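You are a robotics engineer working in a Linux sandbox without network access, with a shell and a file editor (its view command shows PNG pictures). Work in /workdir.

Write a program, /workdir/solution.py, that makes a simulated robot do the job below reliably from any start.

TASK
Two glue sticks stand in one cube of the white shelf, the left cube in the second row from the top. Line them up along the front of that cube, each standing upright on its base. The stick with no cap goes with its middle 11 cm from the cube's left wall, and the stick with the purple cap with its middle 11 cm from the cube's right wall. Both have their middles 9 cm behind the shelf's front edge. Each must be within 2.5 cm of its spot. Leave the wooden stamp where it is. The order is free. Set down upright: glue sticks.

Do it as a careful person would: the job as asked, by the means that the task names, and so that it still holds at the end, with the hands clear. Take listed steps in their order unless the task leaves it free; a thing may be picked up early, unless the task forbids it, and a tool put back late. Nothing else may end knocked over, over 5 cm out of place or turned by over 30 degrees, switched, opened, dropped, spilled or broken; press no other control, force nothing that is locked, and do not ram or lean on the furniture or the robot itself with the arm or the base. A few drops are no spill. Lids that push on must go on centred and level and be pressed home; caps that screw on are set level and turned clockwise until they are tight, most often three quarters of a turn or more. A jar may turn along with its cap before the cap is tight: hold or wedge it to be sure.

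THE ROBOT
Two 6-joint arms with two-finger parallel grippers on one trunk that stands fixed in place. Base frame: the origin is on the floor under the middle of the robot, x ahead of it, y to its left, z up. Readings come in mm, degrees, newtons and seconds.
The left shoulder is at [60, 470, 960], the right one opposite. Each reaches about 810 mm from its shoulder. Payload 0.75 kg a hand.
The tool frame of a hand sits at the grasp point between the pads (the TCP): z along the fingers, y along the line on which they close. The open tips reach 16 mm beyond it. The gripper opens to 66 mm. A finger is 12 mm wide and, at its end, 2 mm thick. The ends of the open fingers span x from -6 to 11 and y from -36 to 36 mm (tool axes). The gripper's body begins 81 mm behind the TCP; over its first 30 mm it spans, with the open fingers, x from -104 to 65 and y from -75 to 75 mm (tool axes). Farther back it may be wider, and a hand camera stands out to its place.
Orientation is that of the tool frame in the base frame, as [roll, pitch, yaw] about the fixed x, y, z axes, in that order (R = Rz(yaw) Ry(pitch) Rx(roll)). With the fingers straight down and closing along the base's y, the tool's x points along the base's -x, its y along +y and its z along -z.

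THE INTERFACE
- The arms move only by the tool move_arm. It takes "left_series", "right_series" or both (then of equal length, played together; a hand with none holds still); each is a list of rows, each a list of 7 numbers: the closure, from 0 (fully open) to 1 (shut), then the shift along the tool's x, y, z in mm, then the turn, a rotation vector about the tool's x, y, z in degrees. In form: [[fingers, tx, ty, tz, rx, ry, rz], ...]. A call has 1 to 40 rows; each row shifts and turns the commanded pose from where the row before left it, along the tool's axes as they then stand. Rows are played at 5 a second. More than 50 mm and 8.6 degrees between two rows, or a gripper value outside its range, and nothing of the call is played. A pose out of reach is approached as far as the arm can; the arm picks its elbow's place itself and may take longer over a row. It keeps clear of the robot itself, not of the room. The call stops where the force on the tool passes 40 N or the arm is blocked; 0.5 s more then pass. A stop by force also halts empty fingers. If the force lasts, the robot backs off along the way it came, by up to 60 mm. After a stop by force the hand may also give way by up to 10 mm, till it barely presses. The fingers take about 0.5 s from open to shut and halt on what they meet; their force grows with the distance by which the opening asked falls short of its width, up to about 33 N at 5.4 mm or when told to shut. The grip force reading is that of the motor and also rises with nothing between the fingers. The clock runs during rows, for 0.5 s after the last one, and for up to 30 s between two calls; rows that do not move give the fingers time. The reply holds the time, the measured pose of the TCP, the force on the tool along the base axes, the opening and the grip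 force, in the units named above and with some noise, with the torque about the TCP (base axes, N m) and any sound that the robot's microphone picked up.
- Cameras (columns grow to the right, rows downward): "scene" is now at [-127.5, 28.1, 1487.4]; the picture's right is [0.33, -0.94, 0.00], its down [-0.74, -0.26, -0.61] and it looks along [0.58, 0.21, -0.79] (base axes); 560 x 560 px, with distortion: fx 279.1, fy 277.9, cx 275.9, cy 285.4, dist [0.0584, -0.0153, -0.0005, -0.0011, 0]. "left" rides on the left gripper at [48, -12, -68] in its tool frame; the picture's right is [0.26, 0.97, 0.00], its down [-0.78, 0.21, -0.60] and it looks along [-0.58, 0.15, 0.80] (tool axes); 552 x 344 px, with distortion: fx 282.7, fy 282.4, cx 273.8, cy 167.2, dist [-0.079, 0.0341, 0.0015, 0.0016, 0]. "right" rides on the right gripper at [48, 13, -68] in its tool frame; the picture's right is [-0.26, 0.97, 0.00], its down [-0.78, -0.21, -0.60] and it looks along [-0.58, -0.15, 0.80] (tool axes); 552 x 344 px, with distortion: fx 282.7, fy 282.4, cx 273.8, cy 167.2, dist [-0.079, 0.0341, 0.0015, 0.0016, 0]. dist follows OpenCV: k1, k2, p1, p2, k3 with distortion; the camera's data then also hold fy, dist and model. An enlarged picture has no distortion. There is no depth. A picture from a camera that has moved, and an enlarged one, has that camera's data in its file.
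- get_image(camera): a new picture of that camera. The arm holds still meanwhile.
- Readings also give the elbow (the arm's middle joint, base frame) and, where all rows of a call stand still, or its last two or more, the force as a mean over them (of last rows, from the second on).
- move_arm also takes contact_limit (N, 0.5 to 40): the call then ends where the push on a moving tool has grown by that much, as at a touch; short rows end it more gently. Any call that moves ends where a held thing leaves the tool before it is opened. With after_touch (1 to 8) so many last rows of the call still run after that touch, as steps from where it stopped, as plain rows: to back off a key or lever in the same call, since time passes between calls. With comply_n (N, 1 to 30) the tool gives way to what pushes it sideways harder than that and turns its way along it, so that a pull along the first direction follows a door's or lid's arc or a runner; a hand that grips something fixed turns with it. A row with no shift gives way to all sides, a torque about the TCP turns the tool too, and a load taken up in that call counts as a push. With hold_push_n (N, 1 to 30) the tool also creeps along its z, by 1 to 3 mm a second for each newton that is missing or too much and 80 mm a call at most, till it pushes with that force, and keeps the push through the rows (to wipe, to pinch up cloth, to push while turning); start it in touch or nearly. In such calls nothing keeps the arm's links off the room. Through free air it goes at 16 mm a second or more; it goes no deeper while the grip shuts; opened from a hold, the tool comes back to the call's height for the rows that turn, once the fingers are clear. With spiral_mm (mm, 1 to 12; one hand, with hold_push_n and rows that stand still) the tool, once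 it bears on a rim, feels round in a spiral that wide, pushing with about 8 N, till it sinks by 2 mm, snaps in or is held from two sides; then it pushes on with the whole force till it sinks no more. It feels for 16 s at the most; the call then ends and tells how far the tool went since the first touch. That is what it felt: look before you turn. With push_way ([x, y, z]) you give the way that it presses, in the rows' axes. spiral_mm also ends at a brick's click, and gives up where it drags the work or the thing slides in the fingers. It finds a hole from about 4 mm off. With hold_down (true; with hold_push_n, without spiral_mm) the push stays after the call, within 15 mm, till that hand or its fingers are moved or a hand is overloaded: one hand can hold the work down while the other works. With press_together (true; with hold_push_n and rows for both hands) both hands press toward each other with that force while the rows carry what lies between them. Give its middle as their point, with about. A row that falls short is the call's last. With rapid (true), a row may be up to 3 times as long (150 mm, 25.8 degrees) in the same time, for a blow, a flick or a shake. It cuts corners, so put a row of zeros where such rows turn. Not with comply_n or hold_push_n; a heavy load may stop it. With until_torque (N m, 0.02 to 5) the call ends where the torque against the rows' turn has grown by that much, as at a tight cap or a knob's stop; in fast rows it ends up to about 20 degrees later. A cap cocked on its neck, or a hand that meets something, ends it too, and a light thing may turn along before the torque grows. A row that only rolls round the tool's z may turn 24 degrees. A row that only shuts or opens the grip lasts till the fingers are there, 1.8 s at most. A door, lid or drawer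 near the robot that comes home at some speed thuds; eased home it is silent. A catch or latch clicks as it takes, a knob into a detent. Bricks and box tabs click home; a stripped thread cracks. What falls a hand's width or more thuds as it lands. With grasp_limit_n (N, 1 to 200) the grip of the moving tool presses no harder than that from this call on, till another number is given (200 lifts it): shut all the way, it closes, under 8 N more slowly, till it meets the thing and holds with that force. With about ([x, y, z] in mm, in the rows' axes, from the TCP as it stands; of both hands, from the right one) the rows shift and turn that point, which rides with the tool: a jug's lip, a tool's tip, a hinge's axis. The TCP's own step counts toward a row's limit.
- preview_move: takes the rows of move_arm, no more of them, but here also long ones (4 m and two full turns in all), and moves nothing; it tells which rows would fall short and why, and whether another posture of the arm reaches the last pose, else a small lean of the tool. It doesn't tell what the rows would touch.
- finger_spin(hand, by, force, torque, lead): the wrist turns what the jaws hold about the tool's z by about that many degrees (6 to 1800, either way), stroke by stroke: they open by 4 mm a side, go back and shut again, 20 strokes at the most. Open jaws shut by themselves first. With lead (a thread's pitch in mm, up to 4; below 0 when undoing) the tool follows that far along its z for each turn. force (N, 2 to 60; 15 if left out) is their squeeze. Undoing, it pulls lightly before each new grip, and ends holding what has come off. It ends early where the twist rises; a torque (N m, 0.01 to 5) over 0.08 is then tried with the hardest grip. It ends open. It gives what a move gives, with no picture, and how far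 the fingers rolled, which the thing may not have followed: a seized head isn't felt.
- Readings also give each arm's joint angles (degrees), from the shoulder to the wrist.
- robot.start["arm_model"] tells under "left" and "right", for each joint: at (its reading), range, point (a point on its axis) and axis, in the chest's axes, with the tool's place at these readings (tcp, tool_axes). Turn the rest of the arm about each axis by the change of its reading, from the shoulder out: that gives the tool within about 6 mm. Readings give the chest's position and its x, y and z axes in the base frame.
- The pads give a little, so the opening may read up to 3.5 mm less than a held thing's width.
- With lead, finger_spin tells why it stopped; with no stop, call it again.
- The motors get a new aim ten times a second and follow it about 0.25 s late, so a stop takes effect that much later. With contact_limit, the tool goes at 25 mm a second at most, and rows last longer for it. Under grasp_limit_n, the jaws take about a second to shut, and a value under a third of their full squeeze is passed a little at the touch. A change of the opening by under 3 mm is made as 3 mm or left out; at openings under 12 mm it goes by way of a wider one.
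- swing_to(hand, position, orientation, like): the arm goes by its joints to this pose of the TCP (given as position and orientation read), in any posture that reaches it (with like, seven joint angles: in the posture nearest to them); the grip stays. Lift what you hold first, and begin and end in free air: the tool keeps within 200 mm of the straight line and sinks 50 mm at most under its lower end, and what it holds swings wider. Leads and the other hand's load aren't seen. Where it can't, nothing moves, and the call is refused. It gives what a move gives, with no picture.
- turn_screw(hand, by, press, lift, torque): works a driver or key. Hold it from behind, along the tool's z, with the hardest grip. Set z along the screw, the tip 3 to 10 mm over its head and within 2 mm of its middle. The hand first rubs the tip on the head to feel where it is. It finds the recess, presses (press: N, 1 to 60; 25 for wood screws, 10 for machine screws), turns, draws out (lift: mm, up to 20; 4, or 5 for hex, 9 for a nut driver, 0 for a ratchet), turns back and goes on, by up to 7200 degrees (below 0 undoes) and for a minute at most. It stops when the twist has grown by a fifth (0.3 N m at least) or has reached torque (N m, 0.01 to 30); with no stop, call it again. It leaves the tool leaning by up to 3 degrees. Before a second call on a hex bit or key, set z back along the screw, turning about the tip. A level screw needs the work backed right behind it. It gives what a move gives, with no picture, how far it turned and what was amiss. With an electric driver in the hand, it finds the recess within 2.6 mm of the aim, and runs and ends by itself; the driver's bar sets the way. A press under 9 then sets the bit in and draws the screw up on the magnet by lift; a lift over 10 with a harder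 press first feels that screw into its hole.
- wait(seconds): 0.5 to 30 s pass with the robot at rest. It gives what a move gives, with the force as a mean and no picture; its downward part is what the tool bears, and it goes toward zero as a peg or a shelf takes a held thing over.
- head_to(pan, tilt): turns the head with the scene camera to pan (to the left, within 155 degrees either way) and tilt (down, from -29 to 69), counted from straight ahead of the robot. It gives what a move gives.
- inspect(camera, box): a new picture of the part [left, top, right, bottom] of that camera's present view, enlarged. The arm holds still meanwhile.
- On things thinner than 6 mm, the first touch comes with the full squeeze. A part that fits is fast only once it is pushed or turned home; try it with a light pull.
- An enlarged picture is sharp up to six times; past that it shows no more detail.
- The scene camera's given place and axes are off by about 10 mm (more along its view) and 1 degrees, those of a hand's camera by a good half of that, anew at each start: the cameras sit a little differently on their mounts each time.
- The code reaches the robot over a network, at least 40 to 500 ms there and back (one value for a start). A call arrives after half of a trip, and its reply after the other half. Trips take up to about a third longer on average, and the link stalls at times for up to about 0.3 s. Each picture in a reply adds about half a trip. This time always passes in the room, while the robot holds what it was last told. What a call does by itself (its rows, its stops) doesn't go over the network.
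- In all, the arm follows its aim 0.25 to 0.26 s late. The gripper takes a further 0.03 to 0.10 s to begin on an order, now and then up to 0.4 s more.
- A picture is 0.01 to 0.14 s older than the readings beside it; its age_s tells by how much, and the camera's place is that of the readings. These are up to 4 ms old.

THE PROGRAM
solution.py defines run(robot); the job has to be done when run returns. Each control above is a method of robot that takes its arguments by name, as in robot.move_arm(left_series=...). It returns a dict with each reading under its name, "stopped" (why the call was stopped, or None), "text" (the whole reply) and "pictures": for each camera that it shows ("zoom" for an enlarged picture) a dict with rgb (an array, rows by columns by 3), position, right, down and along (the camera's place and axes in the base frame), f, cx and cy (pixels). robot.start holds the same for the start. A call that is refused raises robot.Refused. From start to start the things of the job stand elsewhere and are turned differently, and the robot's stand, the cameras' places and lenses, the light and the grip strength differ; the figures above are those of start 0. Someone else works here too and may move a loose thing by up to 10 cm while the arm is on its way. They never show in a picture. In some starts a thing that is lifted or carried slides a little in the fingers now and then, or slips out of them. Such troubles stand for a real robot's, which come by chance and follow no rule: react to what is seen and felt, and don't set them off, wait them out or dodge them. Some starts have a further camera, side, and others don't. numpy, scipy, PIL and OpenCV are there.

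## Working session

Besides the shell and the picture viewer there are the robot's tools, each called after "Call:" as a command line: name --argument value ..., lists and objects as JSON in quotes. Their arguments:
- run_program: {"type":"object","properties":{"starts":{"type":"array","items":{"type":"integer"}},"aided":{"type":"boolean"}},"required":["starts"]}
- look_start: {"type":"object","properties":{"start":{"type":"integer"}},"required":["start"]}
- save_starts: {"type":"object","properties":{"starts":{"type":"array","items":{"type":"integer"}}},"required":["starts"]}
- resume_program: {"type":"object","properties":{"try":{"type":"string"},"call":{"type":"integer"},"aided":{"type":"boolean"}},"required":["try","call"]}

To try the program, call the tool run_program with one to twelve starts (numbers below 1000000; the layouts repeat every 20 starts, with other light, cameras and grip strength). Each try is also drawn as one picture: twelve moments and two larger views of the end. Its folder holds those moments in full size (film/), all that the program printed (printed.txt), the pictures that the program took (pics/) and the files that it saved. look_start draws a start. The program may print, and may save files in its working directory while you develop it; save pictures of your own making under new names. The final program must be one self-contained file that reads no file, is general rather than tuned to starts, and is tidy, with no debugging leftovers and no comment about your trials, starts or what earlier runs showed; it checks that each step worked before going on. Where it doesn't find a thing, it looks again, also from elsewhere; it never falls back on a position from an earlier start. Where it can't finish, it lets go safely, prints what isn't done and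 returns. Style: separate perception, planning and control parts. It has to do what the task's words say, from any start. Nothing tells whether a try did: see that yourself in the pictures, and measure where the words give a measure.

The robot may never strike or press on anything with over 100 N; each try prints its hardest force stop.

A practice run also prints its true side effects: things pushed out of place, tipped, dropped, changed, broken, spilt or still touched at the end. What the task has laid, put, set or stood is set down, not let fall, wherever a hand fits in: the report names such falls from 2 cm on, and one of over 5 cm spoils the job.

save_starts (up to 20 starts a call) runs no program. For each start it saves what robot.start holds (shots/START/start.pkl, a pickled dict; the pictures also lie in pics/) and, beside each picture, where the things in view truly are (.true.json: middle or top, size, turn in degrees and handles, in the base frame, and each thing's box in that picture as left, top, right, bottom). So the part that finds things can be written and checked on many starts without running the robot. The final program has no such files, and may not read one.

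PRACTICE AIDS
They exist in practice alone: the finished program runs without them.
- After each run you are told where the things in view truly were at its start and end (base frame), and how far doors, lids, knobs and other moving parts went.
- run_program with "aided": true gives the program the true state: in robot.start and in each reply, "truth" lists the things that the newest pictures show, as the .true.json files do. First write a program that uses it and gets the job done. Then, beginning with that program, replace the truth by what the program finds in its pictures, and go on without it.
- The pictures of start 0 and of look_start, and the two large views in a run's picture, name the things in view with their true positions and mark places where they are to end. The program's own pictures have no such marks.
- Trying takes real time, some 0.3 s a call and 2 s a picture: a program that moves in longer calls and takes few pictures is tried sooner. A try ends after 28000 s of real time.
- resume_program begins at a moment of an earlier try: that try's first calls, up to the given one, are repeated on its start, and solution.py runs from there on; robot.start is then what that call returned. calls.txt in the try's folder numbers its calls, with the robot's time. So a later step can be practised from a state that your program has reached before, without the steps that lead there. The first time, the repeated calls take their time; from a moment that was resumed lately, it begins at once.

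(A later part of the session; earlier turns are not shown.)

Call:
run_program --starts '[47,49,52,53,54,57,59]'

```text
start 47: the program ran to its end; ended at 131 s after 105 calls; force stops 0; side effects: none; picture: runs/011_start47/film.png
truly, at the start (base frame, mm): glue stick middle [465.0, 62.0, 784.0], turned 157.0 degrees; second left craft shelf cube top [539.0, -72.0, 743.0], turned -90.0 degrees; glue stick middle [504.0, -173.0, 784.0], turned -90.0 degrees; glue middle [465.0, 62.0, 811.0], slid to 8.0 (shut 0.0, open 20.0); tall glass middle [467.0, -8.0, 1170.0], turned -84.0 degrees; art brush middle [475.0, -27.0, 1222.0], turned -67.0 degrees; art brush middle [485.0, -20.0, 1222.0], turned -35.0 degrees; art brush middle [480.0, 7.0, 1220.0], turned 11.0 degrees; glue cap middle [504.0, -173.0, 813.0], turned -90.0 degrees; art brush middle [489.0, -3.0, 1222.0], turned 13.0 degrees; food box middle [439.0, -427.0, 1126.0], turned -90.0 degrees; glue stick knob middle [504.0, -173.0, 747.0], turned to -0.0 degrees (shut 0.0, open 1800.0); lid middle [439.0, -427.0, 1155.0], turned -90.0 degrees; star stamp middle [604.0, -73.0, 756.0], turned -90.0 degrees
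truly, at the end (base frame, mm): glue stick middle [437.0, -10.0, 784.0], turned 137.0 degrees; second left craft shelf cube top [539.0, -72.0, 743.0], turned -90.0 degrees; glue stick middle [438.0, -129.0, 784.0], turned -89.0 degrees; glue cap middle [438.0, -129.0, 813.0], turned -89.0 degrees; glue middle [437.0, -10.0, 811.0], slid to 8.0 (shut 0.0, open 20.0); glue stick knob middle [438.0, -129.0, 747.0], turned to -0.0 degrees (shut 0.0, open 1800.0); glue stick knob middle [437.0, -10.0, 747.0], turned to 719.9 degrees (shut 0.0, open 1800.0); tall glass middle [467.0, -8.0, 1170.0], turned -84.0 degrees; food box middle [439.0, -427.0, 1126.0], turned -90.0 degrees; art brush middle [475.0, -27.0, 1222.0], turned -67.0 degrees; art brush middle [485.0, -20.0, 1222.0], turned -35.0 degrees; lid middle [439.0, -427.0, 1155.0], turned -90.0 degrees; art brush middle [480.0, 7.0, 1220.0], turned 11.0 degrees; art brush middle [489.0, -3.0, 1222.0], turned 13.0 degrees; construction paper middle [454.0, -420.0, 743.0], its own corners [[372.0, -310.0, 743.0], [384.0, -538.0, 743.0], [536.0, -531.0, 743.0], [524.0, -302.0, 743.0]], 100% lying open; construction paper middle [461.0, -425.0, 743.0], its own corners [[393.0, -305.0, 743.0], [377.0, -534.0, 743.0], [529.0, -544.0, 743.0], [545.0, -316.0, 743.0]], 100% lying open
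truly, parts that move: glue slides from 0 (shut) to 20 (open) mm: 8 at the start, 8 to 8 on the way, 8 at the end; glue stick knob turns from 0 (shut) to 1800 (open) degrees: -0 at the start, -0 to 720 on the way, 719.9 at the end; glue stick knob turns from 0 (shut) to 1800 (open) degrees: -0 at the start, -0 to -0 on the way, -0 at the end; glue stick knob turns from 0 (shut) to 1800 (open) degrees: 720 at the start, 720 to 720 on the way, 720 at the end; glue stick knob turns from 0 (shut) to 1800 (open) degrees: -0 at the start, -0 to -0 on the way, -0 at the end; glue stick knob turns from 0 (shut) to 1800 (open) degrees: 719.9 at the start, 719.9 to 719.9 on the way, 719.9 at the end
Traceback (most recent call last):
  File "solution.py", line 1286, in run
    try: _run(_Rec(robot))
         ~~~~^^^^^^^^^^^^^
  File "solution.py", line 1234, in run
    job.do()
    ~~~~~~^^
  File "solution.py", line 1048, in do
    transfer = plan_next(self.origin, list(self.things.values()), self.arm.hand, self.failed_picks)
  File "solution.py", line 1263, in g
    try: r = f(*a, **k)
             ~^^^^^^^^^
  File "solution.py", line 900, in plan_next
    for first, *rest in permutations(waiting):
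        ^^^^^^^^^^^^
ValueError: not enough values to unpack (expected at least 1, got 0)

calls 105 cpu 19

start 49: the program ran to its end; ended at 165 s after 105 calls; force stops 0; side effects: none; picture: runs/011_start49/film.png
truly, at the start (base frame, mm): glue stick middle [372.0, 39.0, 784.0], turned -17.0 degrees; second left craft shelf cube top [539.0, -72.0, 743.0], turned -90.0 degrees; glue stick middle [505.0, -173.0, 784.0], turned -90.0 degrees; glue middle [372.0, 39.0, 811.0], slid to 8.0 (shut 0.0, open 20.0); glue stick knob middle [372.0, 39.0, 747.0], turned to 720.0 degrees (shut 0.0, open 1800.0); glue cap middle [505.0, -173.0, 813.0], turned -90.0 degrees; glue stick knob middle [505.0, -173.0, 747.0], turned to -0.0 degrees (shut 0.0, open 1800.0); star stamp middle [605.0, -73.0, 756.0], turned -90.0 degrees; construction paper middle [461.0, -425.0, 743.0], its own corners [[393.0, -305.0, 743.0], [377.0, -534.0, 743.0], [529.0, -544.0, 743.0], [545.0, -316.0, 743.0]], 100% lying open; construction paper middle [468.0, -430.0, 744.0], its own corners [[390.0, -317.0, 744.0], [394.0, -546.0, 744.0], [546.0, -543.0, 744.0], [542.0, -314.0, 744.0]], 100% lying open; construction paper middle [475.0, -435.0, 744.0], its own corners [[414.0, -312.0, 744.0], [385.0, -540.0, 744.0], [536.0, -558.0, 744.0], [564.0, -330.0, 744.0]], 100% lying open
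truly, at the end (base frame, mm): glue stick middle [438.0, -13.0, 784.0], turned -26.0 degrees; second left craft shelf cube top [539.0, -72.0, 743.0], turned -90.0 degrees; glue stick middle [438.0, -130.0, 784.0], turned -92.0 degrees; glue cap middle [438.0, -130.0, 813.0], turned -92.0 degrees; glue middle [438.0, -13.0, 811.0], slid to 8.0 (shut 0.0, open 20.0); glue stick knob middle [438.0, -130.0, 747.0], turned to 0.0 degrees (shut 0.0, open 1800.0); glue stick knob middle [438.0, -13.0, 747.0], turned to 720.0 degrees (shut 0.0, open 1800.0); tall glass middle [467.0, -8.0, 1170.0], turned -84.0 degrees; food box middle [439.0, -427.0, 1126.0], turned -90.0 degrees; lid middle [439.0, -427.0, 1155.0], turned -90.0 degrees; construction paper middle [454.0, -420.0, 743.0], its own corners [[372.0, -310.0, 743.0], [384.0, -538.0, 743.0], [536.0, -531.0, 743.0], [524.0, -302.0, 743.0]], 100% lying open; construction paper middle [461.0, -425.0, 743.0], its own corners [[393.0, -305.0, 743.0], [377.0, -534.0, 743.0], [529.0, -544.0, 743.0], [545.0, -316.0, 743.0]], 100% lying open
truly, parts that move: glue slides from 0 (shut) to 20 (open) mm: 8 at the start, 8 to 8 on the way, 8 at the end; glue stick knob turns from 0 (shut) to 1800 (open) degrees: 720 at the start, 720 to 720 on the way, 720 at the end; glue stick knob turns from 0 (shut) to 1800 (open) degrees: -0 at the start, -0 to -0 on the way, -0 at the end; glue stick knob turns from 0 (shut) to 1800 (open) degrees: 720 at the start, 720 to 720 on the way, 720 at the end; glue stick knob turns from 0 (shut) to 1800 (open) degrees: -0 at the start, -0 to -0 on the way, -0 at the end; glue stick knob turns from 0 (shut) to 1800 (open) degrees: -0 at the start, -0 to -0 on the way, -0 at the end; glue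 stick knob turns from 0 (shut) to 1800 (open) degrees: -0 at the start, -0 to -0 on the way, -0 at the end; glue stick knob turns from 0 (shut) to 1800 (open) degrees: -0 at the start, -0 to -0 on the way, -0 at the end
Traceback (most recent call last):
  File "solution.py", line 1286, in run
    try: _run(_Rec(robot))
         ~~~~^^^^^^^^^^^^^
  File "solution.py", line 1234, in run
    job.do()
    ~~~~~~^^
  File "solution.py", line 1048, in do
    transfer = plan_next(self.origin, list(self.things.values()), self.arm.hand, self.failed_picks)
  File "solution.py", line 1263, in g
    try: r = f(*a, **k)
             ~^^^^^^^^^
  File "solution.py", line 900, in plan_next
    for first, *rest in permutations(waiting):
        ^^^^^^^^^^^^
ValueError: not enough values to unpack (expected at least 1, got 0)

calls 105 cpu 19

start 52: the program ran to its end; ended at 135 s after 100 calls; force stops 0; side effects: none; picture: runs/011_start52/film.png
truly, at the start (base frame, mm): glue stick middle [460.0, -109.0, 784.0], turned 145.0 degrees; second left craft shelf cube top [539.0, -73.0, 743.0], turned -90.0 degrees; glue stick middle [498.0, -173.0, 784.0], turned -90.0 degrees; tall glass middle [467.0, -8.0, 1170.0], turned -84.0 degrees; glue middle [460.0, -109.0, 811.0], slid to 8.0 (shut 0.0, open 20.0); glue stick knob middle [460.0, -109.0, 747.0], turned to 720.0 degrees (shut 0.0, open 1800.0); glue cap middle [498.0, -173.0, 813.0], turned -90.0 degrees; glue stick knob middle [498.0, -173.0, 747.0], turned to -0.0 degrees (shut 0.0, open 1800.0); star stamp middle [598.0, -73.0, 756.0], turned -90.0 degrees
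truly, at the end (base frame, mm): glue stick middle [437.0, -13.0, 784.0], turned 145.0 degrees; second left craft shelf cube top [539.0, -73.0, 743.0], turned -90.0 degrees; glue stick middle [438.0, -130.0, 784.0], turned -79.0 degrees; glue cap middle [438.0, -130.0, 813.0], turned -79.0 degrees; glue middle [437.0, -13.0, 811.0], slid to 8.0 (shut 0.0, open 20.0); glue stick knob middle [438.0, -130.0, 747.0], turned to 0.1 degrees (shut 0.0, open 1800.0); glue stick knob middle [437.0, -13.0, 747.0], turned to 719.7 degrees (shut 0.0, open 1800.0); tall glass middle [467.0, -8.0, 1170.0], turned -84.0 degrees; construction paper middle [454.0, -420.0, 743.0], its own corners [[372.0, -310.0, 743.0], [384.0, -538.0, 743.0], [536.0, -531.0, 743.0], [524.0, -302.0, 743.0]], 100% lying open; construction paper middle [461.0, -425.0, 743.0], its own corners [[393.0, -305.0, 743.0], [377.0, -534.0, 743.0], [529.0, -545.0, 743.0], [545.0, -316.0, 743.0]], 100% lying open; construction paper middle [468.0, -430.0, 744.0], its own corners [[390.0, -317.0, 744.0], [394.0, -546.0, 744.0], [546.0, -543.0, 744.0], [542.0, -314.0, 744.0]], 100% lying open
truly, parts that move: glue slides from 0 (shut) to 20 (open) mm: 8 at the start, 8 to 8 on the way, 8 at the end; glue stick knob turns from 0 (shut) to 1800 (open) degrees: 720 at the start, 720 to 720 on the way, 720 at the end; glue stick knob turns from 0 (shut) to 1800 (open) degrees: -0 at the start, -0 to -0 on the way, -0 at the end; glue stick knob turns from 0 (shut) to 1800 (open) degrees: 720 at the start, 720 to 720 on the way, 720 at the end; glue stick knob turns from 0 (shut) to 1800 (open) degrees: 720 at the start, 720 to 720 on the way, 720 at the end; glue stick knob turns from 0 (shut) to 1800 (open) degrees: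 720 at the start, 720 to 720 on the way, 720 at the end; glue stick knob turns from 0 (shut) to 1800 (open) degrees: 720 at the start, 720 to 720 on the way, 720 at the end; glue stick knob turns from 0 (shut) to 1800 (open) degrees: 720 at the start, 720 to 720 on the way, 720 at the end
Traceback (most recent call last):
  File "solution.py", line 1286, in run
    try: _run(_Rec(robot))
         ~~~~^^^^^^^^^^^^^
  File "solution.py", line 1234, in run
    job.do()
    ~~~~~~^^
  File "solution.py", line 1048, in do
    transfer = plan_next(self.origin, list(self.things.values()), self.arm.hand, self.failed_picks)
  File "solution.py", line 1263, in g
    try: r = f(*a, **k)
             ~^^^^^^^^^
  File "solution.py", line 900, in plan_next
    for first, *rest in permutations(waiting):
        ^^^^^^^^^^^^
ValueError: not enough values to unpack (expected at least 1, got 0)

calls 100 cpu 23

start 53: the program ran to its end; ended at 171 s after 106 calls; force stops 0; side effects: none; picture: runs/011_start53/film.png
truly, at the start (base frame, mm): glue stick middle [424.0, 159.0, 784.0], turned -141.0 degrees; second left craft shelf cube top [539.0, 28.0, 743.0], turned -90.0 degrees; glue stick middle [539.0, -25.0, 784.0], turned -90.0 degrees; tall glass middle [467.0, 92.0, 1170.0], turned -84.0 degrees; glue middle [424.0, 159.0, 811.0], slid to 8.0 (shut 0.0, open 20.0); construction paper middle [454.0, -320.0, 743.0], its own corners [[372.0, -210.0, 743.0], [384.0, -438.0, 743.0], [536.0, -431.0, 743.0], [524.0, -202.0, 743.0]], 100% lying open; construction paper middle [461.0, -325.0, 743.0], its own corners [[393.0, -205.0, 743.0], [377.0, -434.0, 743.0], [529.0, -444.0, 743.0], [545.0, -216.0, 743.0]], 100% lying open; construction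 paper middle [468.0, -330.0, 744.0], its own corners [[390.0, -217.0, 744.0], [394.0, -446.0, 744.0], [546.0, -443.0, 744.0], [542.0, -214.0, 744.0]], 100% lying open; construction paper middle [475.0, -335.0, 744.0], its own corners [[414.0, -212.0, 744.0], [385.0, -440.0, 744.0], [536.0, -458.0, 744.0], [564.0, -230.0, 744.0]], 100% lying open; food box middle [439.0, -327.0, 1126.0], turned -90.0 degrees; glue stick knob middle [424.0, 159.0, 747.0], turned to 720.0 degrees (shut 0.0, open 1800.0); art brush middle [480.0, 107.0, 1220.0], turned 11.0 degrees; art brush middle [475.0, 73.0, 1222.0], turned -67.0 degrees; lid middle [439.0, -327.0, 1155.0], turned -90.0 degrees; art brush middle [485.0, 80.0, 1222.0], turned -35.0 degrees; art brush middle [489.0, 97.0, 1222.0], turned 13.0 degrees
truly, at the end (base frame, mm): glue stick middle [441.0, 83.0, 784.0], turned 179.0 degrees; second left craft shelf cube top [539.0, 28.0, 743.0], turned -90.0 degrees; glue stick middle [443.0, -32.0, 784.0], turned -91.0 degrees; glue middle [441.0, 83.0, 811.0], slid to 8.0 (shut 0.0, open 20.0); glue cap middle [443.0, -32.0, 813.0], turned -91.0 degrees; food box middle [439.0, -327.0, 1126.0], turned -90.0 degrees; glue stick knob middle [441.0, 83.0, 747.0], turned to 720.0 degrees (shut 0.0, open 1800.0); tall glass middle [467.0, 92.0, 1170.0], turned -84.0 degrees; lid middle [439.0, -327.0, 1155.0], turned -90.0 degrees; glue stick knob middle [443.0, -32.0, 747.0], turned to 0.6 degrees (shut 0.0, open 1800.0); art brush middle [475.0, 73.0, 1222.0], turned -67.0 degrees; art brush middle [480.0, 107.0, 1220.0], turned 11.0 degrees; art brush middle [485.0, 80.0, 1222.0], turned -35.0 degrees; art brush middle [489.0, 97.0, 1222.0], turned 13.0 degrees; construction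 paper middle [454.0, -320.0, 743.0], its own corners [[372.0, -210.0, 743.0], [384.0, -438.0, 743.0], [536.0, -431.0, 743.0], [524.0, -202.0, 743.0]], 100% lying open; construction paper middle [461.0, -325.0, 743.0], its own corners [[393.0, -205.0, 743.0], [377.0, -434.0, 743.0], [529.0, -444.0, 743.0], [545.0, -216.0, 743.0]], 100% lying open
truly, parts that move: glue slides from 0 (shut) to 20 (open) mm: 8 at the start, 8 to 8 on the way, 8 at the end; glue stick knob turns from 0 (shut) to 1800 (open) degrees: 720 at the start, 720 to 720 on the way, 720 at the end; glue stick knob turns from 0 (shut) to 1800 (open) degrees: 720 at the start, 720 to 720 on the way, 720 at the end; glue stick knob turns from 0 (shut) to 1800 (open) degrees: -0 at the start, -0 to -0 on the way, -0 at the end; glue stick knob turns from 0 (shut) to 1800 (open) degrees: 0 at the start, 0 to 0 on the way, 0 at the end; glue stick knob turns from 0 (shut) to 1800 (open) degrees: 0 at the start, 0 to 0 on the way, 0 at the end; glue stick knob turns from 0 (shut) to 1800 (open) degrees: 0 at the start, 0 to 0 on the way, 0 at the end; glue stick knob turns from 0 (shut) to 1800 (open) degrees: 0 at the start, 0 to 0 on the way, 0 at the end
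Traceback (most recent call last):
  File "solution.py", line 1286, in run
    try: _run(_Rec(robot))
         ~~~~^^^^^^^^^^^^^
  File "solution.py", line 1234, in run
    job.do()
    ~~~~~~^^
  File "solution.py", line 1048, in do
    transfer = plan_next(self.origin, list(self.things.values()), self.arm.hand, self.failed_picks)
  File "solution.py", line 1263, in g
    try: r = f(*a, **k)
             ~^^^^^^^^^
  File "solution.py", line 900, in plan_next
    for first, *rest in permutations(waiting):
        ^^^^^^^^^^^^
ValueError: not enough values to unpack (expected at least 1, got 0)

calls 106 cpu 18

start 54: the program ran to its end; ended at 135 s after 100 calls; force stops 0; side effects: none; picture: runs/011_start54/film.png
truly, at the start (base frame, mm): glue stick middle [472.0, 2.0, 784.0], turned -1.0 degrees; second left craft shelf cube top [539.0, -122.0, 743.0], turned -90.0 degrees; glue stick middle [367.0, -223.0, 784.0], turned -90.0 degrees; glue cap middle [367.0, -223.0, 813.0], turned -90.0 degrees; glue stick knob middle [367.0, -223.0, 747.0], turned to -0.0 degrees (shut 0.0, open 1800.0); star stamp middle [467.0, -123.0, 756.0], turned -90.0 degrees; glue middle [472.0, 2.0, 811.0], slid to 8.0 (shut 0.0, open 20.0); tall glass middle [467.0, -58.0, 1170.0], turned -84.0 degrees; food box middle [439.0, -478.0, 1126.0], turned -90.0 degrees; construction paper middle [454.0, -470.0, 743.0], its own corners [[372.0, -360.0, 743.0], [384.0, -588.0, 743.0], [536.0, -581.0, 743.0], [524.0, -352.0, 743.0]], 100% lying open; construction paper middle [461.0, -475.0, 743.0], its own corners [[393.0, -355.0, 743.0], [377.0, -584.0, 743.0], [529.0, -594.0, 743.0], [545.0, -366.0, 743.0]], 100% lying open; glue stick knob middle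 [472.0, 2.0, 747.0], turned to 720.0 degrees (shut 0.0, open 1800.0); construction paper middle [468.0, -480.0, 744.0], its own corners [[390.0, -367.0, 744.0], [394.0, -596.0, 744.0], [546.0, -593.0, 744.0], [542.0, -364.0, 744.0]], 100% lying open; construction paper middle [475.0, -485.0, 744.0], its own corners [[414.0, -362.0, 744.0], [385.0, -590.0, 744.0], [536.0, -608.0, 744.0], [564.0, -380.0, 744.0]], 100% lying open; lid middle [439.0, -478.0, 1155.0], turned -90.0 degrees; art brush middle [475.0, -77.0, 1222.0], turned -67.0 degrees
truly, at the end (base frame, mm): glue stick middle [438.0, -66.0, 784.0], turned -21.0 degrees; second left craft shelf cube top [539.0, -122.0, 743.0], turned -90.0 degrees; glue stick middle [437.0, -180.0, 784.0], turned -80.0 degrees; glue cap middle [437.0, -180.0, 813.0], turned -80.0 degrees; glue middle [438.0, -66.0, 811.0], slid to 8.0 (shut 0.0, open 20.0); glue stick knob middle [437.0, -180.0, 747.0], turned to 0.1 degrees (shut 0.0, open 1800.0); star stamp middle [467.0, -123.0, 756.0], turned -90.0 degrees; glue stick knob middle [438.0, -66.0, 747.0], turned to 719.9 degrees (shut 0.0, open 1800.0); tall glass middle [467.0, -58.0, 1170.0], turned -84.0 degrees; food box middle [439.0, -478.0, 1126.0], turned -90.0 degrees; art brush middle [475.0, -77.0, 1222.0], turned -67.0 degrees; art brush middle [485.0, -70.0, 1222.0], turned -35.0 degrees; art brush middle [480.0, -43.0, 1220.0], turned 11.0 degrees; lid middle [439.0, -478.0, 1155.0], turned -90.0 degrees; art brush middle [489.0, -53.0, 1222.0], turned 13.0 degrees; construction paper middle [454.0, -470.0, 743.0], its own corners [[372.0, -360.0, 743.0], [384.0, -588.0, 743.0], [536.0, -581.0, 743.0], [524.0, -352.0, 743.0]], 100% lying open
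truly, parts that move: glue stick knob turns from 0 (shut) to 1800 (open) degrees: -0 at the start, -0 to -0 on the way, -0 at the end; glue slides from 0 (shut) to 20 (open) mm: 8 at the start, 8 to 8 on the way, 8 at the end; glue stick knob turns from 0 (shut) to 1800 (open) degrees: 720 at the start, 720 to 720 on the way, 720 at the end; glue stick knob turns from 0 (shut) to 1800 (open) degrees: -0 at the start, -0 to -0 on the way, -0 at the end; glue stick knob turns from 0 (shut) to 1800 (open) degrees: 720 at the start, 720 to 720 on the way, 720 at the end; glue stick knob turns from 0 (shut) to 1800 (open) degrees: 720 at the start, 720 to 720 on the way, 720 at the end; glue stick knob turns from 0 (shut) to 1800 (open) degrees: 720 at the start, 720 to 720 on the way, 720 at the end; glue stick knob turns from 0 (shut) to 1800 (open) degrees: 720 at the start, 720 to 720 on the way, 720 at the end
Traceback (most recent call last):
  File "solution.py", line 1286, in run
    try: _run(_Rec(robot))
         ~~~~^^^^^^^^^^^^^
  File "solution.py", line 1234, in run
    job.do()
    ~~~~~~^^
  File "solution.py", line 1048, in do
    transfer = plan_next(self.origin, list(self.things.values()), self.arm.hand, self.failed_picks)
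  File "solution.py", line 1263, in g
    try: r = f(*a, **k)
             ~^^^^^^^^^
  File "solution.py", line 900, in plan_next
    for first, *rest in permutations(waiting):
        ^^^^^^^^^^^^
ValueError: not enough values to unpack (expected at least 1, got 0)

calls 100 cpu 24

start 57: the program ran to its end; ended at 159 s after 112 calls; force stops 0; side effects: none; picture: runs/011_start57/film.png
truly, at the start (base frame, mm): glue stick middle [519.0, -100.0, 784.0], turned -22.0 degrees; second left craft shelf cube top [539.0, -73.0, 743.0], turned -90.0 degrees; glue stick middle [502.0, -173.0, 784.0], turned -90.0 degrees; tall glass middle [467.0, -8.0, 1170.0], turned -84.0 degrees; food box middle [439.0, -428.0, 1126.0], turned -90.0 degrees; glue cap middle [502.0, -173.0, 813.0], turned -90.0 degrees; lid middle [439.0, -428.0, 1155.0], turned -90.0 degrees; art brush middle [475.0, -28.0, 1222.0], turned -67.0 degrees; glue middle [519.0, -100.0, 811.0], slid to 8.0 (shut 0.0, open 20.0); art brush middle [485.0, -20.0, 1222.0], turned -35.0 degrees; art brush middle [489.0, -3.0, 1222.0], turned 13.0 degrees; art brush middle [480.0, 7.0, 1220.0], turned 11.0 degrees; glue stick knob middle [502.0, -173.0, 747.0], turned to -0.0 degrees (shut 0.0, open 1800.0); glue stick knob middle [519.0, -100.0, 747.0], turned to 720.0 degrees (shut 0.0, open 1800.0); ball of yarn middle [595.0, -427.0, 1135.0], turned -89.0 degrees; construction paper middle [454.0, -420.0, 743.0], its own corners [[372.0, -310.0, 743.0], [384.0, -538.0, 743.0], [536.0, -531.0, 743.0], [524.0, -302.0, 743.0]], 100% lying open
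truly, at the end (base frame, mm): glue stick middle [438.0, -13.0, 784.0], turned 2.0 degrees; second left craft shelf cube top [539.0, -73.0, 743.0], turned -90.0 degrees; glue stick middle [438.0, -129.0, 784.0], turned -69.0 degrees; glue cap middle [438.0, -129.0, 813.0], turned -69.0 degrees; glue middle [438.0, -13.0, 811.0], slid to 8.0 (shut 0.0, open 20.0); glue stick knob middle [438.0, -129.0, 747.0], turned to 0.0 degrees (shut 0.0, open 1800.0); glue stick knob middle [438.0, -13.0, 747.0], turned to 719.8 degrees (shut 0.0, open 1800.0); tall glass middle [467.0, -8.0, 1170.0], turned -84.0 degrees; art brush middle [475.0, -28.0, 1222.0], turned -67.0 degrees; food box middle [439.0, -428.0, 1126.0], turned -90.0 degrees; art brush middle [485.0, -20.0, 1222.0], turned -35.0 degrees; art brush middle [480.0, 7.0, 1220.0], turned 11.0 degrees; lid middle [439.0, -428.0, 1155.0], turned -90.0 degrees; art brush middle [489.0, -3.0, 1222.0], turned 13.0 degrees; construction paper middle [454.0, -420.0, 743.0], its own corners [[372.0, -310.0, 743.0], [384.0, -538.0, 743.0], [536.0, -531.0, 743.0], [524.0, -302.0, 743.0]], 100% lying open; construction paper middle [461.0, -425.0, 743.0], its own corners [[393.0, -305.0, 743.0], [377.0, -534.0, 743.0], [529.0, -545.0, 743.0], [545.0, -316.0, 743.0]], 100% lying open
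truly, parts that move: glue slides from 0 (shut) to 20 (open) mm: 8 at the start, 8 to 8 on the way, 8 at the end; glue stick knob turns from 0 (shut) to 1800 (open) degrees: -0 at the start, -0 to -0 on the way, -0 at the end; glue stick knob turns from 0 (shut) to 1800 (open) degrees: 720 at the start, 720 to 720 on the way, 720 at the end; glue stick knob turns from 0 (shut) to 1800 (open) degrees: -0 at the start, -0 to -0 on the way, -0 at the end; glue stick knob turns from 0 (shut) to 1800 (open) degrees: 720 at the start, 720 to 720 on the way, 720 at the end; glue stick knob turns from 0 (shut) to 1800 (open) degrees: 720 at the start, 720 to 720 on the way, 720 at the end; glue stick knob turns from 0 (shut) to 1800 (open) degrees: 720 at the start, 720 to 720 on the way, 720 at the end; glue stick knob turns from 0 (shut) to 1800 (open) degrees: 720 at the start, 720 to 720 on the way, 720 at the end
Traceback (most recent call last):
  File "solution.py", line 1286, in run
    try: _run(_Rec(robot))
         ~~~~^^^^^^^^^^^^^
  File "solution.py", line 1234, in run
    job.do()
    ~~~~~~^^
  File "solution.py", line 1048, in do
    transfer = plan_next(self.origin, list(self.things.values()), self.arm.hand, self.failed_picks)
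  File "solution.py", line 1263, in g
    try: r = f(*a, **k)
             ~^^^^^^^^^
  File "solution.py", line 900, in plan_next
    for first, *rest in permutations(waiting):
        ^^^^^^^^^^^^
ValueError: not enough values to unpack (expected at least 1, got 0)

calls 112 cpu 19

start 59: the program ran to its end; ended at 144 s after 98 calls; force stops 0; side effects: none; picture: runs/011_start59/film.png
truly, at the start (base frame, mm): glue stick middle [503.0, -9.0, 784.0], turned 43.0 degrees; second left craft shelf cube top [489.0, -23.0, 743.0], turned -90.0 degrees; glue stick middle [447.0, -123.0, 784.0], turned -90.0 degrees; tall glass middle [417.0, 42.0, 1170.0], turned -84.0 degrees; glue cap middle [447.0, -123.0, 813.0], turned -90.0 degrees; glue middle [503.0, -9.0, 811.0], slid to 8.0 (shut 0.0, open 20.0); glue stick knob middle [447.0, -123.0, 747.0], turned to -0.0 degrees (shut 0.0, open 1800.0); glue stick knob middle [503.0, -9.0, 747.0], turned to 720.0 degrees (shut 0.0, open 1800.0)
truly, at the end (base frame, mm): glue stick middle [387.0, 40.0, 784.0], turned 54.0 degrees; second left craft shelf cube top [489.0, -23.0, 743.0], turned -90.0 degrees; glue stick middle [387.0, -75.0, 784.0], turned -80.0 degrees; glue cap middle [387.0, -75.0, 813.0], turned -80.0 degrees; glue middle [387.0, 40.0, 811.0], slid to 8.0 (shut 0.0, open 20.0); glue stick knob middle [387.0, -75.0, 747.0], turned to -0.0 degrees (shut 0.0, open 1800.0); glue stick knob middle [387.0, 40.0, 747.0], turned to 719.8 degrees (shut 0.0, open 1800.0); tall glass middle [417.0, 42.0, 1170.0], turned -84.0 degrees; construction paper middle [404.0, -370.0, 743.0], its own corners [[322.0, -260.0, 743.0], [334.0, -488.0, 743.0], [486.0, -481.0, 743.0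], [474.0, -252.0, 743.0]], 100% lying open; construction paper middle [411.0, -375.0, 743.0], its own corners [[343.0, -255.0, 743.0], [327.0, -484.0, 743.0], [479.0, -495.0, 743.0], [495.0, -266.0, 743.0]], 100% lying open
truly, parts that move: glue slides from 0 (shut) to 20 (open) mm: 8 at the start, 8 to 8 on the way, 8 at the end; glue stick knob turns from 0 (shut) to 1800 (open) degrees: -0 at the start, -0 to -0 on the way, -0 at the end; glue stick knob turns from 0 (shut) to 1800 (open) degrees: 720 at the start, 720 to 720 on the way, 720 at the end; glue stick knob turns from 0 (shut) to 1800 (open) degrees: -0 at the start, -0 to -0 on the way, -0 at the end; glue stick knob turns from 0 (shut) to 1800 (open) degrees: 720 at the start, 720 to 720 on the way, 720 at the end; glue stick knob turns from 0 (shut) to 1800 (open) degrees: 720 at the start, 720 to 720 on the way, 720 at the end; glue stick knob turns from 0 (shut) to 1800 (open) degrees: 720 at the start, 720 to 720 on the way, 720 at the end; glue stick knob turns from 0 (shut) to 1800 (open) degrees: 720 at the start, 720 to 720 on the way, 720 at the end
Traceback (most recent call last):
  File "solution.py", line 1286, in run
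    try: _run(_Rec(robot))
         ~~~~^^^^^^^^^^^^^
  File "solution.py", line 1234, in run
    job.do()
    ~~~~~~^^
  File "solution.py", line 1048, in do
    transfer = plan_next(self.origin, list(self.things.values()), self.arm.hand, self.failed_picks)
  File "solution.py", line 1263, in g
    try: r = f(*a, **k)
             ~^^^^^^^^^
  File "solution.py", line 900, in plan_next
    for first, *rest in permutations(waiting):
        ^^^^^^^^^^^^
ValueError: not enough values to unpack (expected at least 1, got 0)

calls 98 cpu 19
```

```bash
cd /workdir && python3 dev/summ.py 011
```

```text
011_start47 cube 347 -77 s219 e13 e12 L63ocs e13 e13 L64ocs 
  #16 r c(158,-102)>(90,-59) c0.03 o50 h-30 p37 e10 e17 e16 e19 e16 e17 aim[-1 -2  2] e19 aim[-1 -2  2] w17.9 ih(1 -0.2 -1 t0)g14 ih(1 -0.2 -1 t0)g17 ih(1 -0.1 -1 t0)g2 L65ocs 
  #58 r o(121,137)>(90,59) c0.14 o36 h40 p31 aim[ 0 -4  3] aim[ 0 -5  3] w17.2 ih(3 -0.4 -4 t0)g13 ih(3 -0.4 -4 t0)g25 ih(3 -0.4 -4 t0)g2 L66ocs 
   !! #105 plan_next RAISED ValueError('not enough values to unpack (expected at least 1, got 0)')
011_start49 cube 349 -76 s153 e13 e10 L58ocs e13 e15 L62ocs 
  #16 r c(160,-103)>(90,-59) c0.03 o50 h-30 p37 e12 e17 e15 e17 e17 e14 aim[-1  1  2] e12 aim[-1  2  2] w17.9 ih(0 -0.1 -2 t0)g16 ih(0 -0.2 -3 t0)g23 ih(0 0.0 -3 t0)g1 L57ocs 
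  #62 r o(26,113)>(90,59) c0.02 o50 h30 p45 aim[-1 -2  0] aim[-2 -1  1] w17.9 ih(3 0.1 0 t0)g19 ih(2 0.1 0 t0)g20 ih(2 0.1 0 t0)g1 L60ocs 
   !! #105 plan_next RAISED ValueError('not enough values to unpack (expected at least 1, got 0)')
011_start52 cube 337 -72 s324 e11 L66ocs e12 e16 L64ocs 
  #16 r o(115,-38)>(90,59) c0.01 o50 h10 p45 e12 aim[1 2 1] aim[0 2 2] w17.9 ih(0 0.0 1 t0)g18 ih(0 0.0 1 t0)g20 ih(0 0.1 1 t0)g1 L66ocs 
  #57 r c(154,-100)>(90,-59) c0.03 o50 h-30 p37 aim[-1  0  2] aim[-2 -1  2] w17.5 ih(2 -0.1 -0 t0)g18 ih(2 -0.1 -0 t0)g23 ih(2 -0.1 -0 t0)g1 L65ocs 
   !! #100 plan_next RAISED ValueError('not enough values to unpack (expected at least 1, got 0)')
011_start53 cube 344 30 s286 e9 e11 L65ocs e15 e18 L52ocs 
  #16 l c(194,-52)>(90,-59) c0.02 o50 h-20 p37 e14 e20 aim[-1  0  0] aim[-2  0  0] w17.1 ih(2 0.3 -4 t6)g11 e11 ih(3 -0.1 -4 t6)g31 ih(3 -0.1 -4 t6)g0 L65ocs 
  #62 l o(79,132)>(90,59) c0.05 o50 h60 p37 aim[-4  2 -1] aim[-4  1  0] w17.5 ih(3 0.7 -2 t0)g20 ih(2 0.7 -2 t0)g28 ih(2 0.7 -2 t0)g-0 L67ocs 
   !! #106 plan_next RAISED ValueError('not enough values to unpack (expected at least 1, got 0)')
011_start54 cube 346 -124 s331 L63ocs L58ocs 
  #16 r o(127,125)>(90,59) c0.12 o50 h40 p37 e13 e12 e12 aim[-1  2  2] aim[-2  1  2] w17.9 ih(-0 0.1 1 t0)g18 ih(-0 -0.2 1 t0)g22 ih(-0 0.1 1 t0)g1 L62ocs 
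  #60 r c(21,-100)>(90,-59) c0.02 o50 h-20 p45 aim[1 1 0] aim[1 1 0] w17.5 ih(1 -0.4 0 t0)g20 ih(1 -0.5 0 t0)g20 ih(1 -0.4 1 t0)g-0 L62ocs 
   !! #100 plan_next RAISED ValueError('not enough values to unpack (expected at least 1, got 0)')
011_start57 cube 350 -75 s257 e11 L66ocs e12 e14 L61ocs 
  #16 r o(174,-28)>(90,59) c0.02 o50 h-20 p45 e12 e18 e15 e16 e11 e10 aim[-1  1  2] aim[-1  1  2] w17.5 ih(1 -0.2 -2 t0)g16 ih(3 -0.2 -1 t0)g24 ih(3 -0.2 -2 t0)g2 L72ocs 
  #67 r c(158,-100)>(90,-59) c0.03 o50 h-40 p45 aim[-2 -1  2] aim[-3 -1  2] w18.0 ih(1 -0.4 0 t0)g19 ih(1 -0.3 0 t0)g22 ih(1 -0.2 0 t0)g1 L73ocs 
   !! #112 plan_next RAISED ValueError('not enough values to unpack (expected at least 1, got 0)')
011_start59 cube 300 -19 s264 e16 e12 L65ocs e15 e16 L49ocs 
  #16 r o(208,13)>(90,59) c0.05 o50 h0 p31 e16 e22 aim[ 0 -3  2] aim[-1 -2  2] w17.8 ih(2 -0.2 -4 t0)g14 ih(2 -0.2 -4 t0)g25 ih(2 -0.1 -4 t0)g1 L68ocs 
  #59 r c(153,-100)>(90,-59) c0.03 o50 h-30 p37 aim[-1 -4  1] aim[-2 -4  2] w17.6 ih(2 0.0 1 t0)g18 ih(2 -0.1 1 t0)g24 ih(2 0.0 1 t0)g1 L67ocs 
   !! #98 plan_next RAISED ValueError('not enough values to unpack (expected at least 1, got 0)')
```

```bash
cd /workdir && ls && ls src dev runs keep && cat build.sh && cat src/00_head.py src/05_models.py
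```

```text
build.sh
dev
keep
pics
runs
shots
solution.py
src
start0
dev:
base.py
common.py
layouts.py
recorder.py
summ.py
viz.py

keep:
src_v1

runs:
002_start3
003_start3
004_start20
004_start21
004_start27
005_start22
005_start24
005_start25
005_start26
005_start30
005_start32
005_start35
005_start36
005_start39
006_start22
007_start42
008_start42
009_start44
009_start55
009_start56
009_start58
010_start40
010_start41
010_start43
010_start45
010_start46
010_start48
010_start50
010_start51
011_start47
011_start49
011_start52
011_start53
011_start54
011_start57
011_start59

src:
00_head.py
05_models.py
10_edges.py
20_things.py
30_plan.py
40_control.py
#!/bin/sh
# ./build.sh [dev [extra files]]
cd /workdir; cat src/*.py > solution.py
if [ "$1" = dev ]; then shift; cat dev/recorder.py "$@" >> solution.py; fi
python3 -c "import ast;ast.parse(open('solution.py').read())" && wc -l solution.py
"""Line up two glue sticks along the front of a shelf cube.

Lengths are in mm and angles in degrees. Unless said otherwise, places are given in the cube's frame: its origin is
the middle of the front edge of the cube's floor, x points into the cube, y to the left and z up.
"""
from dataclasses import dataclass, replace
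from functools import cached_property
from itertools import permutations, product

import cv2
import numpy as np
from scipy.ndimage import gaussian_filter1d
from scipy.optimize import least_squares
from scipy.spatial.transform import Rotation
from scipy.special import expit

# ======================================================================================================================
# Geometry
# ======================================================================================================================

AHEAD, LEFT, UP = np.eye(3)


def length(v):
    return np.sqrt(np.einsum("...i,...i", v, v))


def unit(v):
    return v / np.maximum(length(v), 1e-9)[..., None]


def angle(a, b):
    return np.degrees(np.arccos(np.clip(np.einsum("...i,...i", unit(a), unit(b)), -1, 1)))


def turn(rotvec):
    """The rotation matrices of rotation vectors."""
    rotvec = np.asarray(rotvec, float)
    return Rotation.from_rotvec(rotvec.reshape(-1, 3), degrees=True).as_matrix().reshape(*rotvec.shape, 3)


def turn_of(matrix):
    """The rotation vectors of rotation matrices."""
    return Rotation.from_matrix(matrix.reshape(-1, 3, 3)).as_rotvec(degrees=True).reshape(matrix.shape[:-1])


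def turn_about(axis, degrees):
    return turn(np.multiply.outer(degrees, axis))


def pointing(heading, pitch, roll=0.0):
    """The axes of a tool whose fingers point along a heading and dip by a pitch."""
    return turn_about(UP, heading) @ turn_about(LEFT, 90.0 + pitch) @ turn_about(UP, roll)


def grid(*axes):
    return np.stack(np.meshgrid(*axes, indexing="ij"), -1).reshape(-1, len(axes)).astype(float)


@dataclass
class Pose:
    """A rigid frame, or an array of frames: origin and axes (as columns)."""
    p: np.ndarray
    R: np.ndarray

    def __getitem__(self, index):
        return Pose(self.p[index], self.R[index])

    def __matmul__(self, other):
        return Pose(self.p + (self.R @ other.p[..., None])[..., 0], self.R @ other.R)

    def inverse(self):
        back = self.R.swapaxes(-1, -2)
        return Pose(-(back @ self.p[..., None])[..., 0], back)

    def place(self, points):
        """Where points, given in this frame, lie."""
        return points @ self.R.swapaxes(-1, -2) + (self.p if self.p.ndim == 1 else self.p[..., None, :])

    def shifted(self, shift):
        return Pose(self.p + shift, self.R)

    def nudged(self, change):
        """The frame turned about its origin by change[:3] and shifted by change[3:]."""
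        return Pose(self.p + change[..., 3:], turn(change[..., :3]) @ self.R)

    def change_to(self, other):
        return np.concatenate([turn_of(other.R @ self.R.swapaxes(-1, -2)), other.p - self.p], -1)


def extent(change):
    """The size of a change of pose in mm, with a degree counted as 4 mm."""
    return np.maximum(length(change[..., 3:]), 4 * length(change[..., :3]))


# ======================================================================================================================
# Models of the shelf, the things and the robot
# ======================================================================================================================

CUBE_WIDTH, CUBE_HEIGHT, CUBE_DEPTH = 337.5, 336.5, 388.0
BOARD, POST, POST_LEAD = 16.0, 38.0, 2.5
CUBE_LEVEL = POST + 2 * (CUBE_HEIGHT + BOARD)

# Colours as (log of red over green, log of blue over green), relative to white.
PINK, PURPLE, GREEN, WOOD = (0.52, 0.2), (0.26, 0.6), (-0.5, -0.15), (0.2, -0.32)


@dataclass(frozen=True)
class Kind:
    """A thing seen as a cylinder with coloured bands: (from, to, cover at from, cover at to, colour)."""
    name: str
    radius: float
    height: float
    bands: tuple


def label(colour):
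    return (0, 8, 1, 1, colour), (9.3, 18.5, 1, 0, GREEN), (49.8, 55.7, 0, 1, colour)


OPEN_STICK = Kind("glue stick with no cap", 9.5, 79.0, label(PINK))
CAPPED_STICK = Kind("glue stick with the purple cap", 10.0, 80.0, label(PURPLE) + ((59, 80, 1, 1, PURPLE),))
STAMP = Kind("wooden stamp", 19.0, 27.0, ((5, 27, 1, 0.9, WOOD),))
KINDS = (CAPPED_STICK, OPEN_STICK, STAMP)


@dataclass
class Thing:
    """A thing's place: the middle of its base and the direction from there to its top."""
    kind: Kind
    base: np.ndarray
    axis: np.ndarray

    @property
    def upright(self):
        return angle(self.axis, UP) < 20

    @property
    def middle(self):
        return self.base + self.axis * self.kind.height / 2

    @property
    def frame(self):
        return Pose(self.base, turn_about(unit(np.cross(UP, self.axis)), angle(UP, self.axis)))

    @property
    def hull(self):
        """Points on the thing's surface."""
        ring = turn_about(UP, np.arange(0, 360, 45)) @ AHEAD * self.kind.radius
        return self.frame.place(np.linspace(ring, ring + UP * self.kind.height, 4).reshape(-1, 3))

    def moved(self, pose):
        return Thing(self.kind, pose.place(self.base), pose.R @ self.axis)


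SIDES = {"left": 1, "right": -1}
SHOULDER = np.array([60.0, 470.0, 960.0])
UPPER_ARM, FOREARM, HAND = 305.8, 300.0, 200.0
TABLE_EDGE, TABLE_TOP = 170.0, 833.0
FULL_OPENING = 66.0

# The parts of the gripper in the tool's frame, each as cross-sections (z, least x, most x, least y, most y).
FINGER = [(15.6, -1.7, 8, 0.1, 2.1), (-36, -20.5, 18.2, 5.2, 24.6), (-55, -28, 30, 7, 28), (-80, -21, 21, 9, 29)]
RAIL = [(-81, -22, 22, -76, 76), (-104, -30, 30, -76, 76)]
BRACKET = [(-97, -122, -30, -21, 21), (-140, -122, -30, -21, 21)]
HAND_CAMERA = [(-68, 38, 65, -28, 28), (-100, 38, 65, -28, 28)]


def corners(sections):
    return np.array([[(x0, y0, z), (x1, y0, z), (x1, y1, z), (x0, y1, z)] for z, x0, x1, y0, y1 in sections], float)


def fingers(opening):
    return [(corners(FINGER) + LEFT * opening / 2) * [1, side, 1] for side in (1, -1)]


class Posture:
    """How an arm stands, with its elbow up, when its tool has a pose (or each of an array of poses)."""

    def __init__(self, shoulder, tool):
        self.shoulder, self.tool = shoulder, tool
        self.wrist = tool.p - HAND * tool.R[..., 2]
        self.reach = self.wrist - shoulder
        self.side = unit(np.cross(UP, self.reach))
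        span = length(self.reach)[..., None]
        along = (span ** 2 + UPPER_ARM ** 2 - FOREARM ** 2) / (2 * span)
        above = np.sqrt(np.maximum(UPPER_ARM ** 2 - along ** 2, 0))
        self.elbow = shoulder + (along * self.reach + above * np.cross(self.reach, self.side)) / span
        self.forearm = unit(self.wrist - self.elbow)
        self.hinge = unit(np.cross(self.forearm, tool.R[..., 2]))
        links = [UP, self.elbow - shoulder, self.forearm, tool.R[..., 2]]
        self.bends = np.array([angle(a, b) for a, b in zip(links, links[1:])])

    def slack(self):
        """What is left to the nearest joint limit or singular posture, in weighted degrees."""
        shoulder, elbow, wrist = self.bends
        rolls = np.maximum(angle(self.side, self.hinge), angle(self.hinge, self.tool.R[..., 1]))
        return np.minimum.reduce([2 * (81 - shoulder), elbow - 10, 165 - elbow, 1.5 * (wrist - 8), 122 - wrist,
                                  0.6 * (170 - rolls), (length(self.reach[..., :2]) - 80) / 3])

    def flips(self):
        """Whether, along a row of poses, the forearm would have to roll through its end stop."""
        roll = angle(self.side, self.hinge) * np.sign(self.hinge[..., 2])
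        return np.abs(np.diff(roll)).max(-1) > 150

    def with_offsets(self, offsets):
        """The tool's pose when the six joints stand a little off."""
        axes = np.array([UP, self.side, self.side, self.forearm, self.hinge, self.tool.R[:, 2]])
        levers = np.array([self.reach, self.reach, self.wrist - self.elbow])
        wrist = self.wrist + np.radians(offsets[:3]) @ np.cross(axes[:3], levers)
        R = turn(offsets @ axes) @ self.tool.R
        return Pose(wrist + HAND * R[:, 2], R)
```

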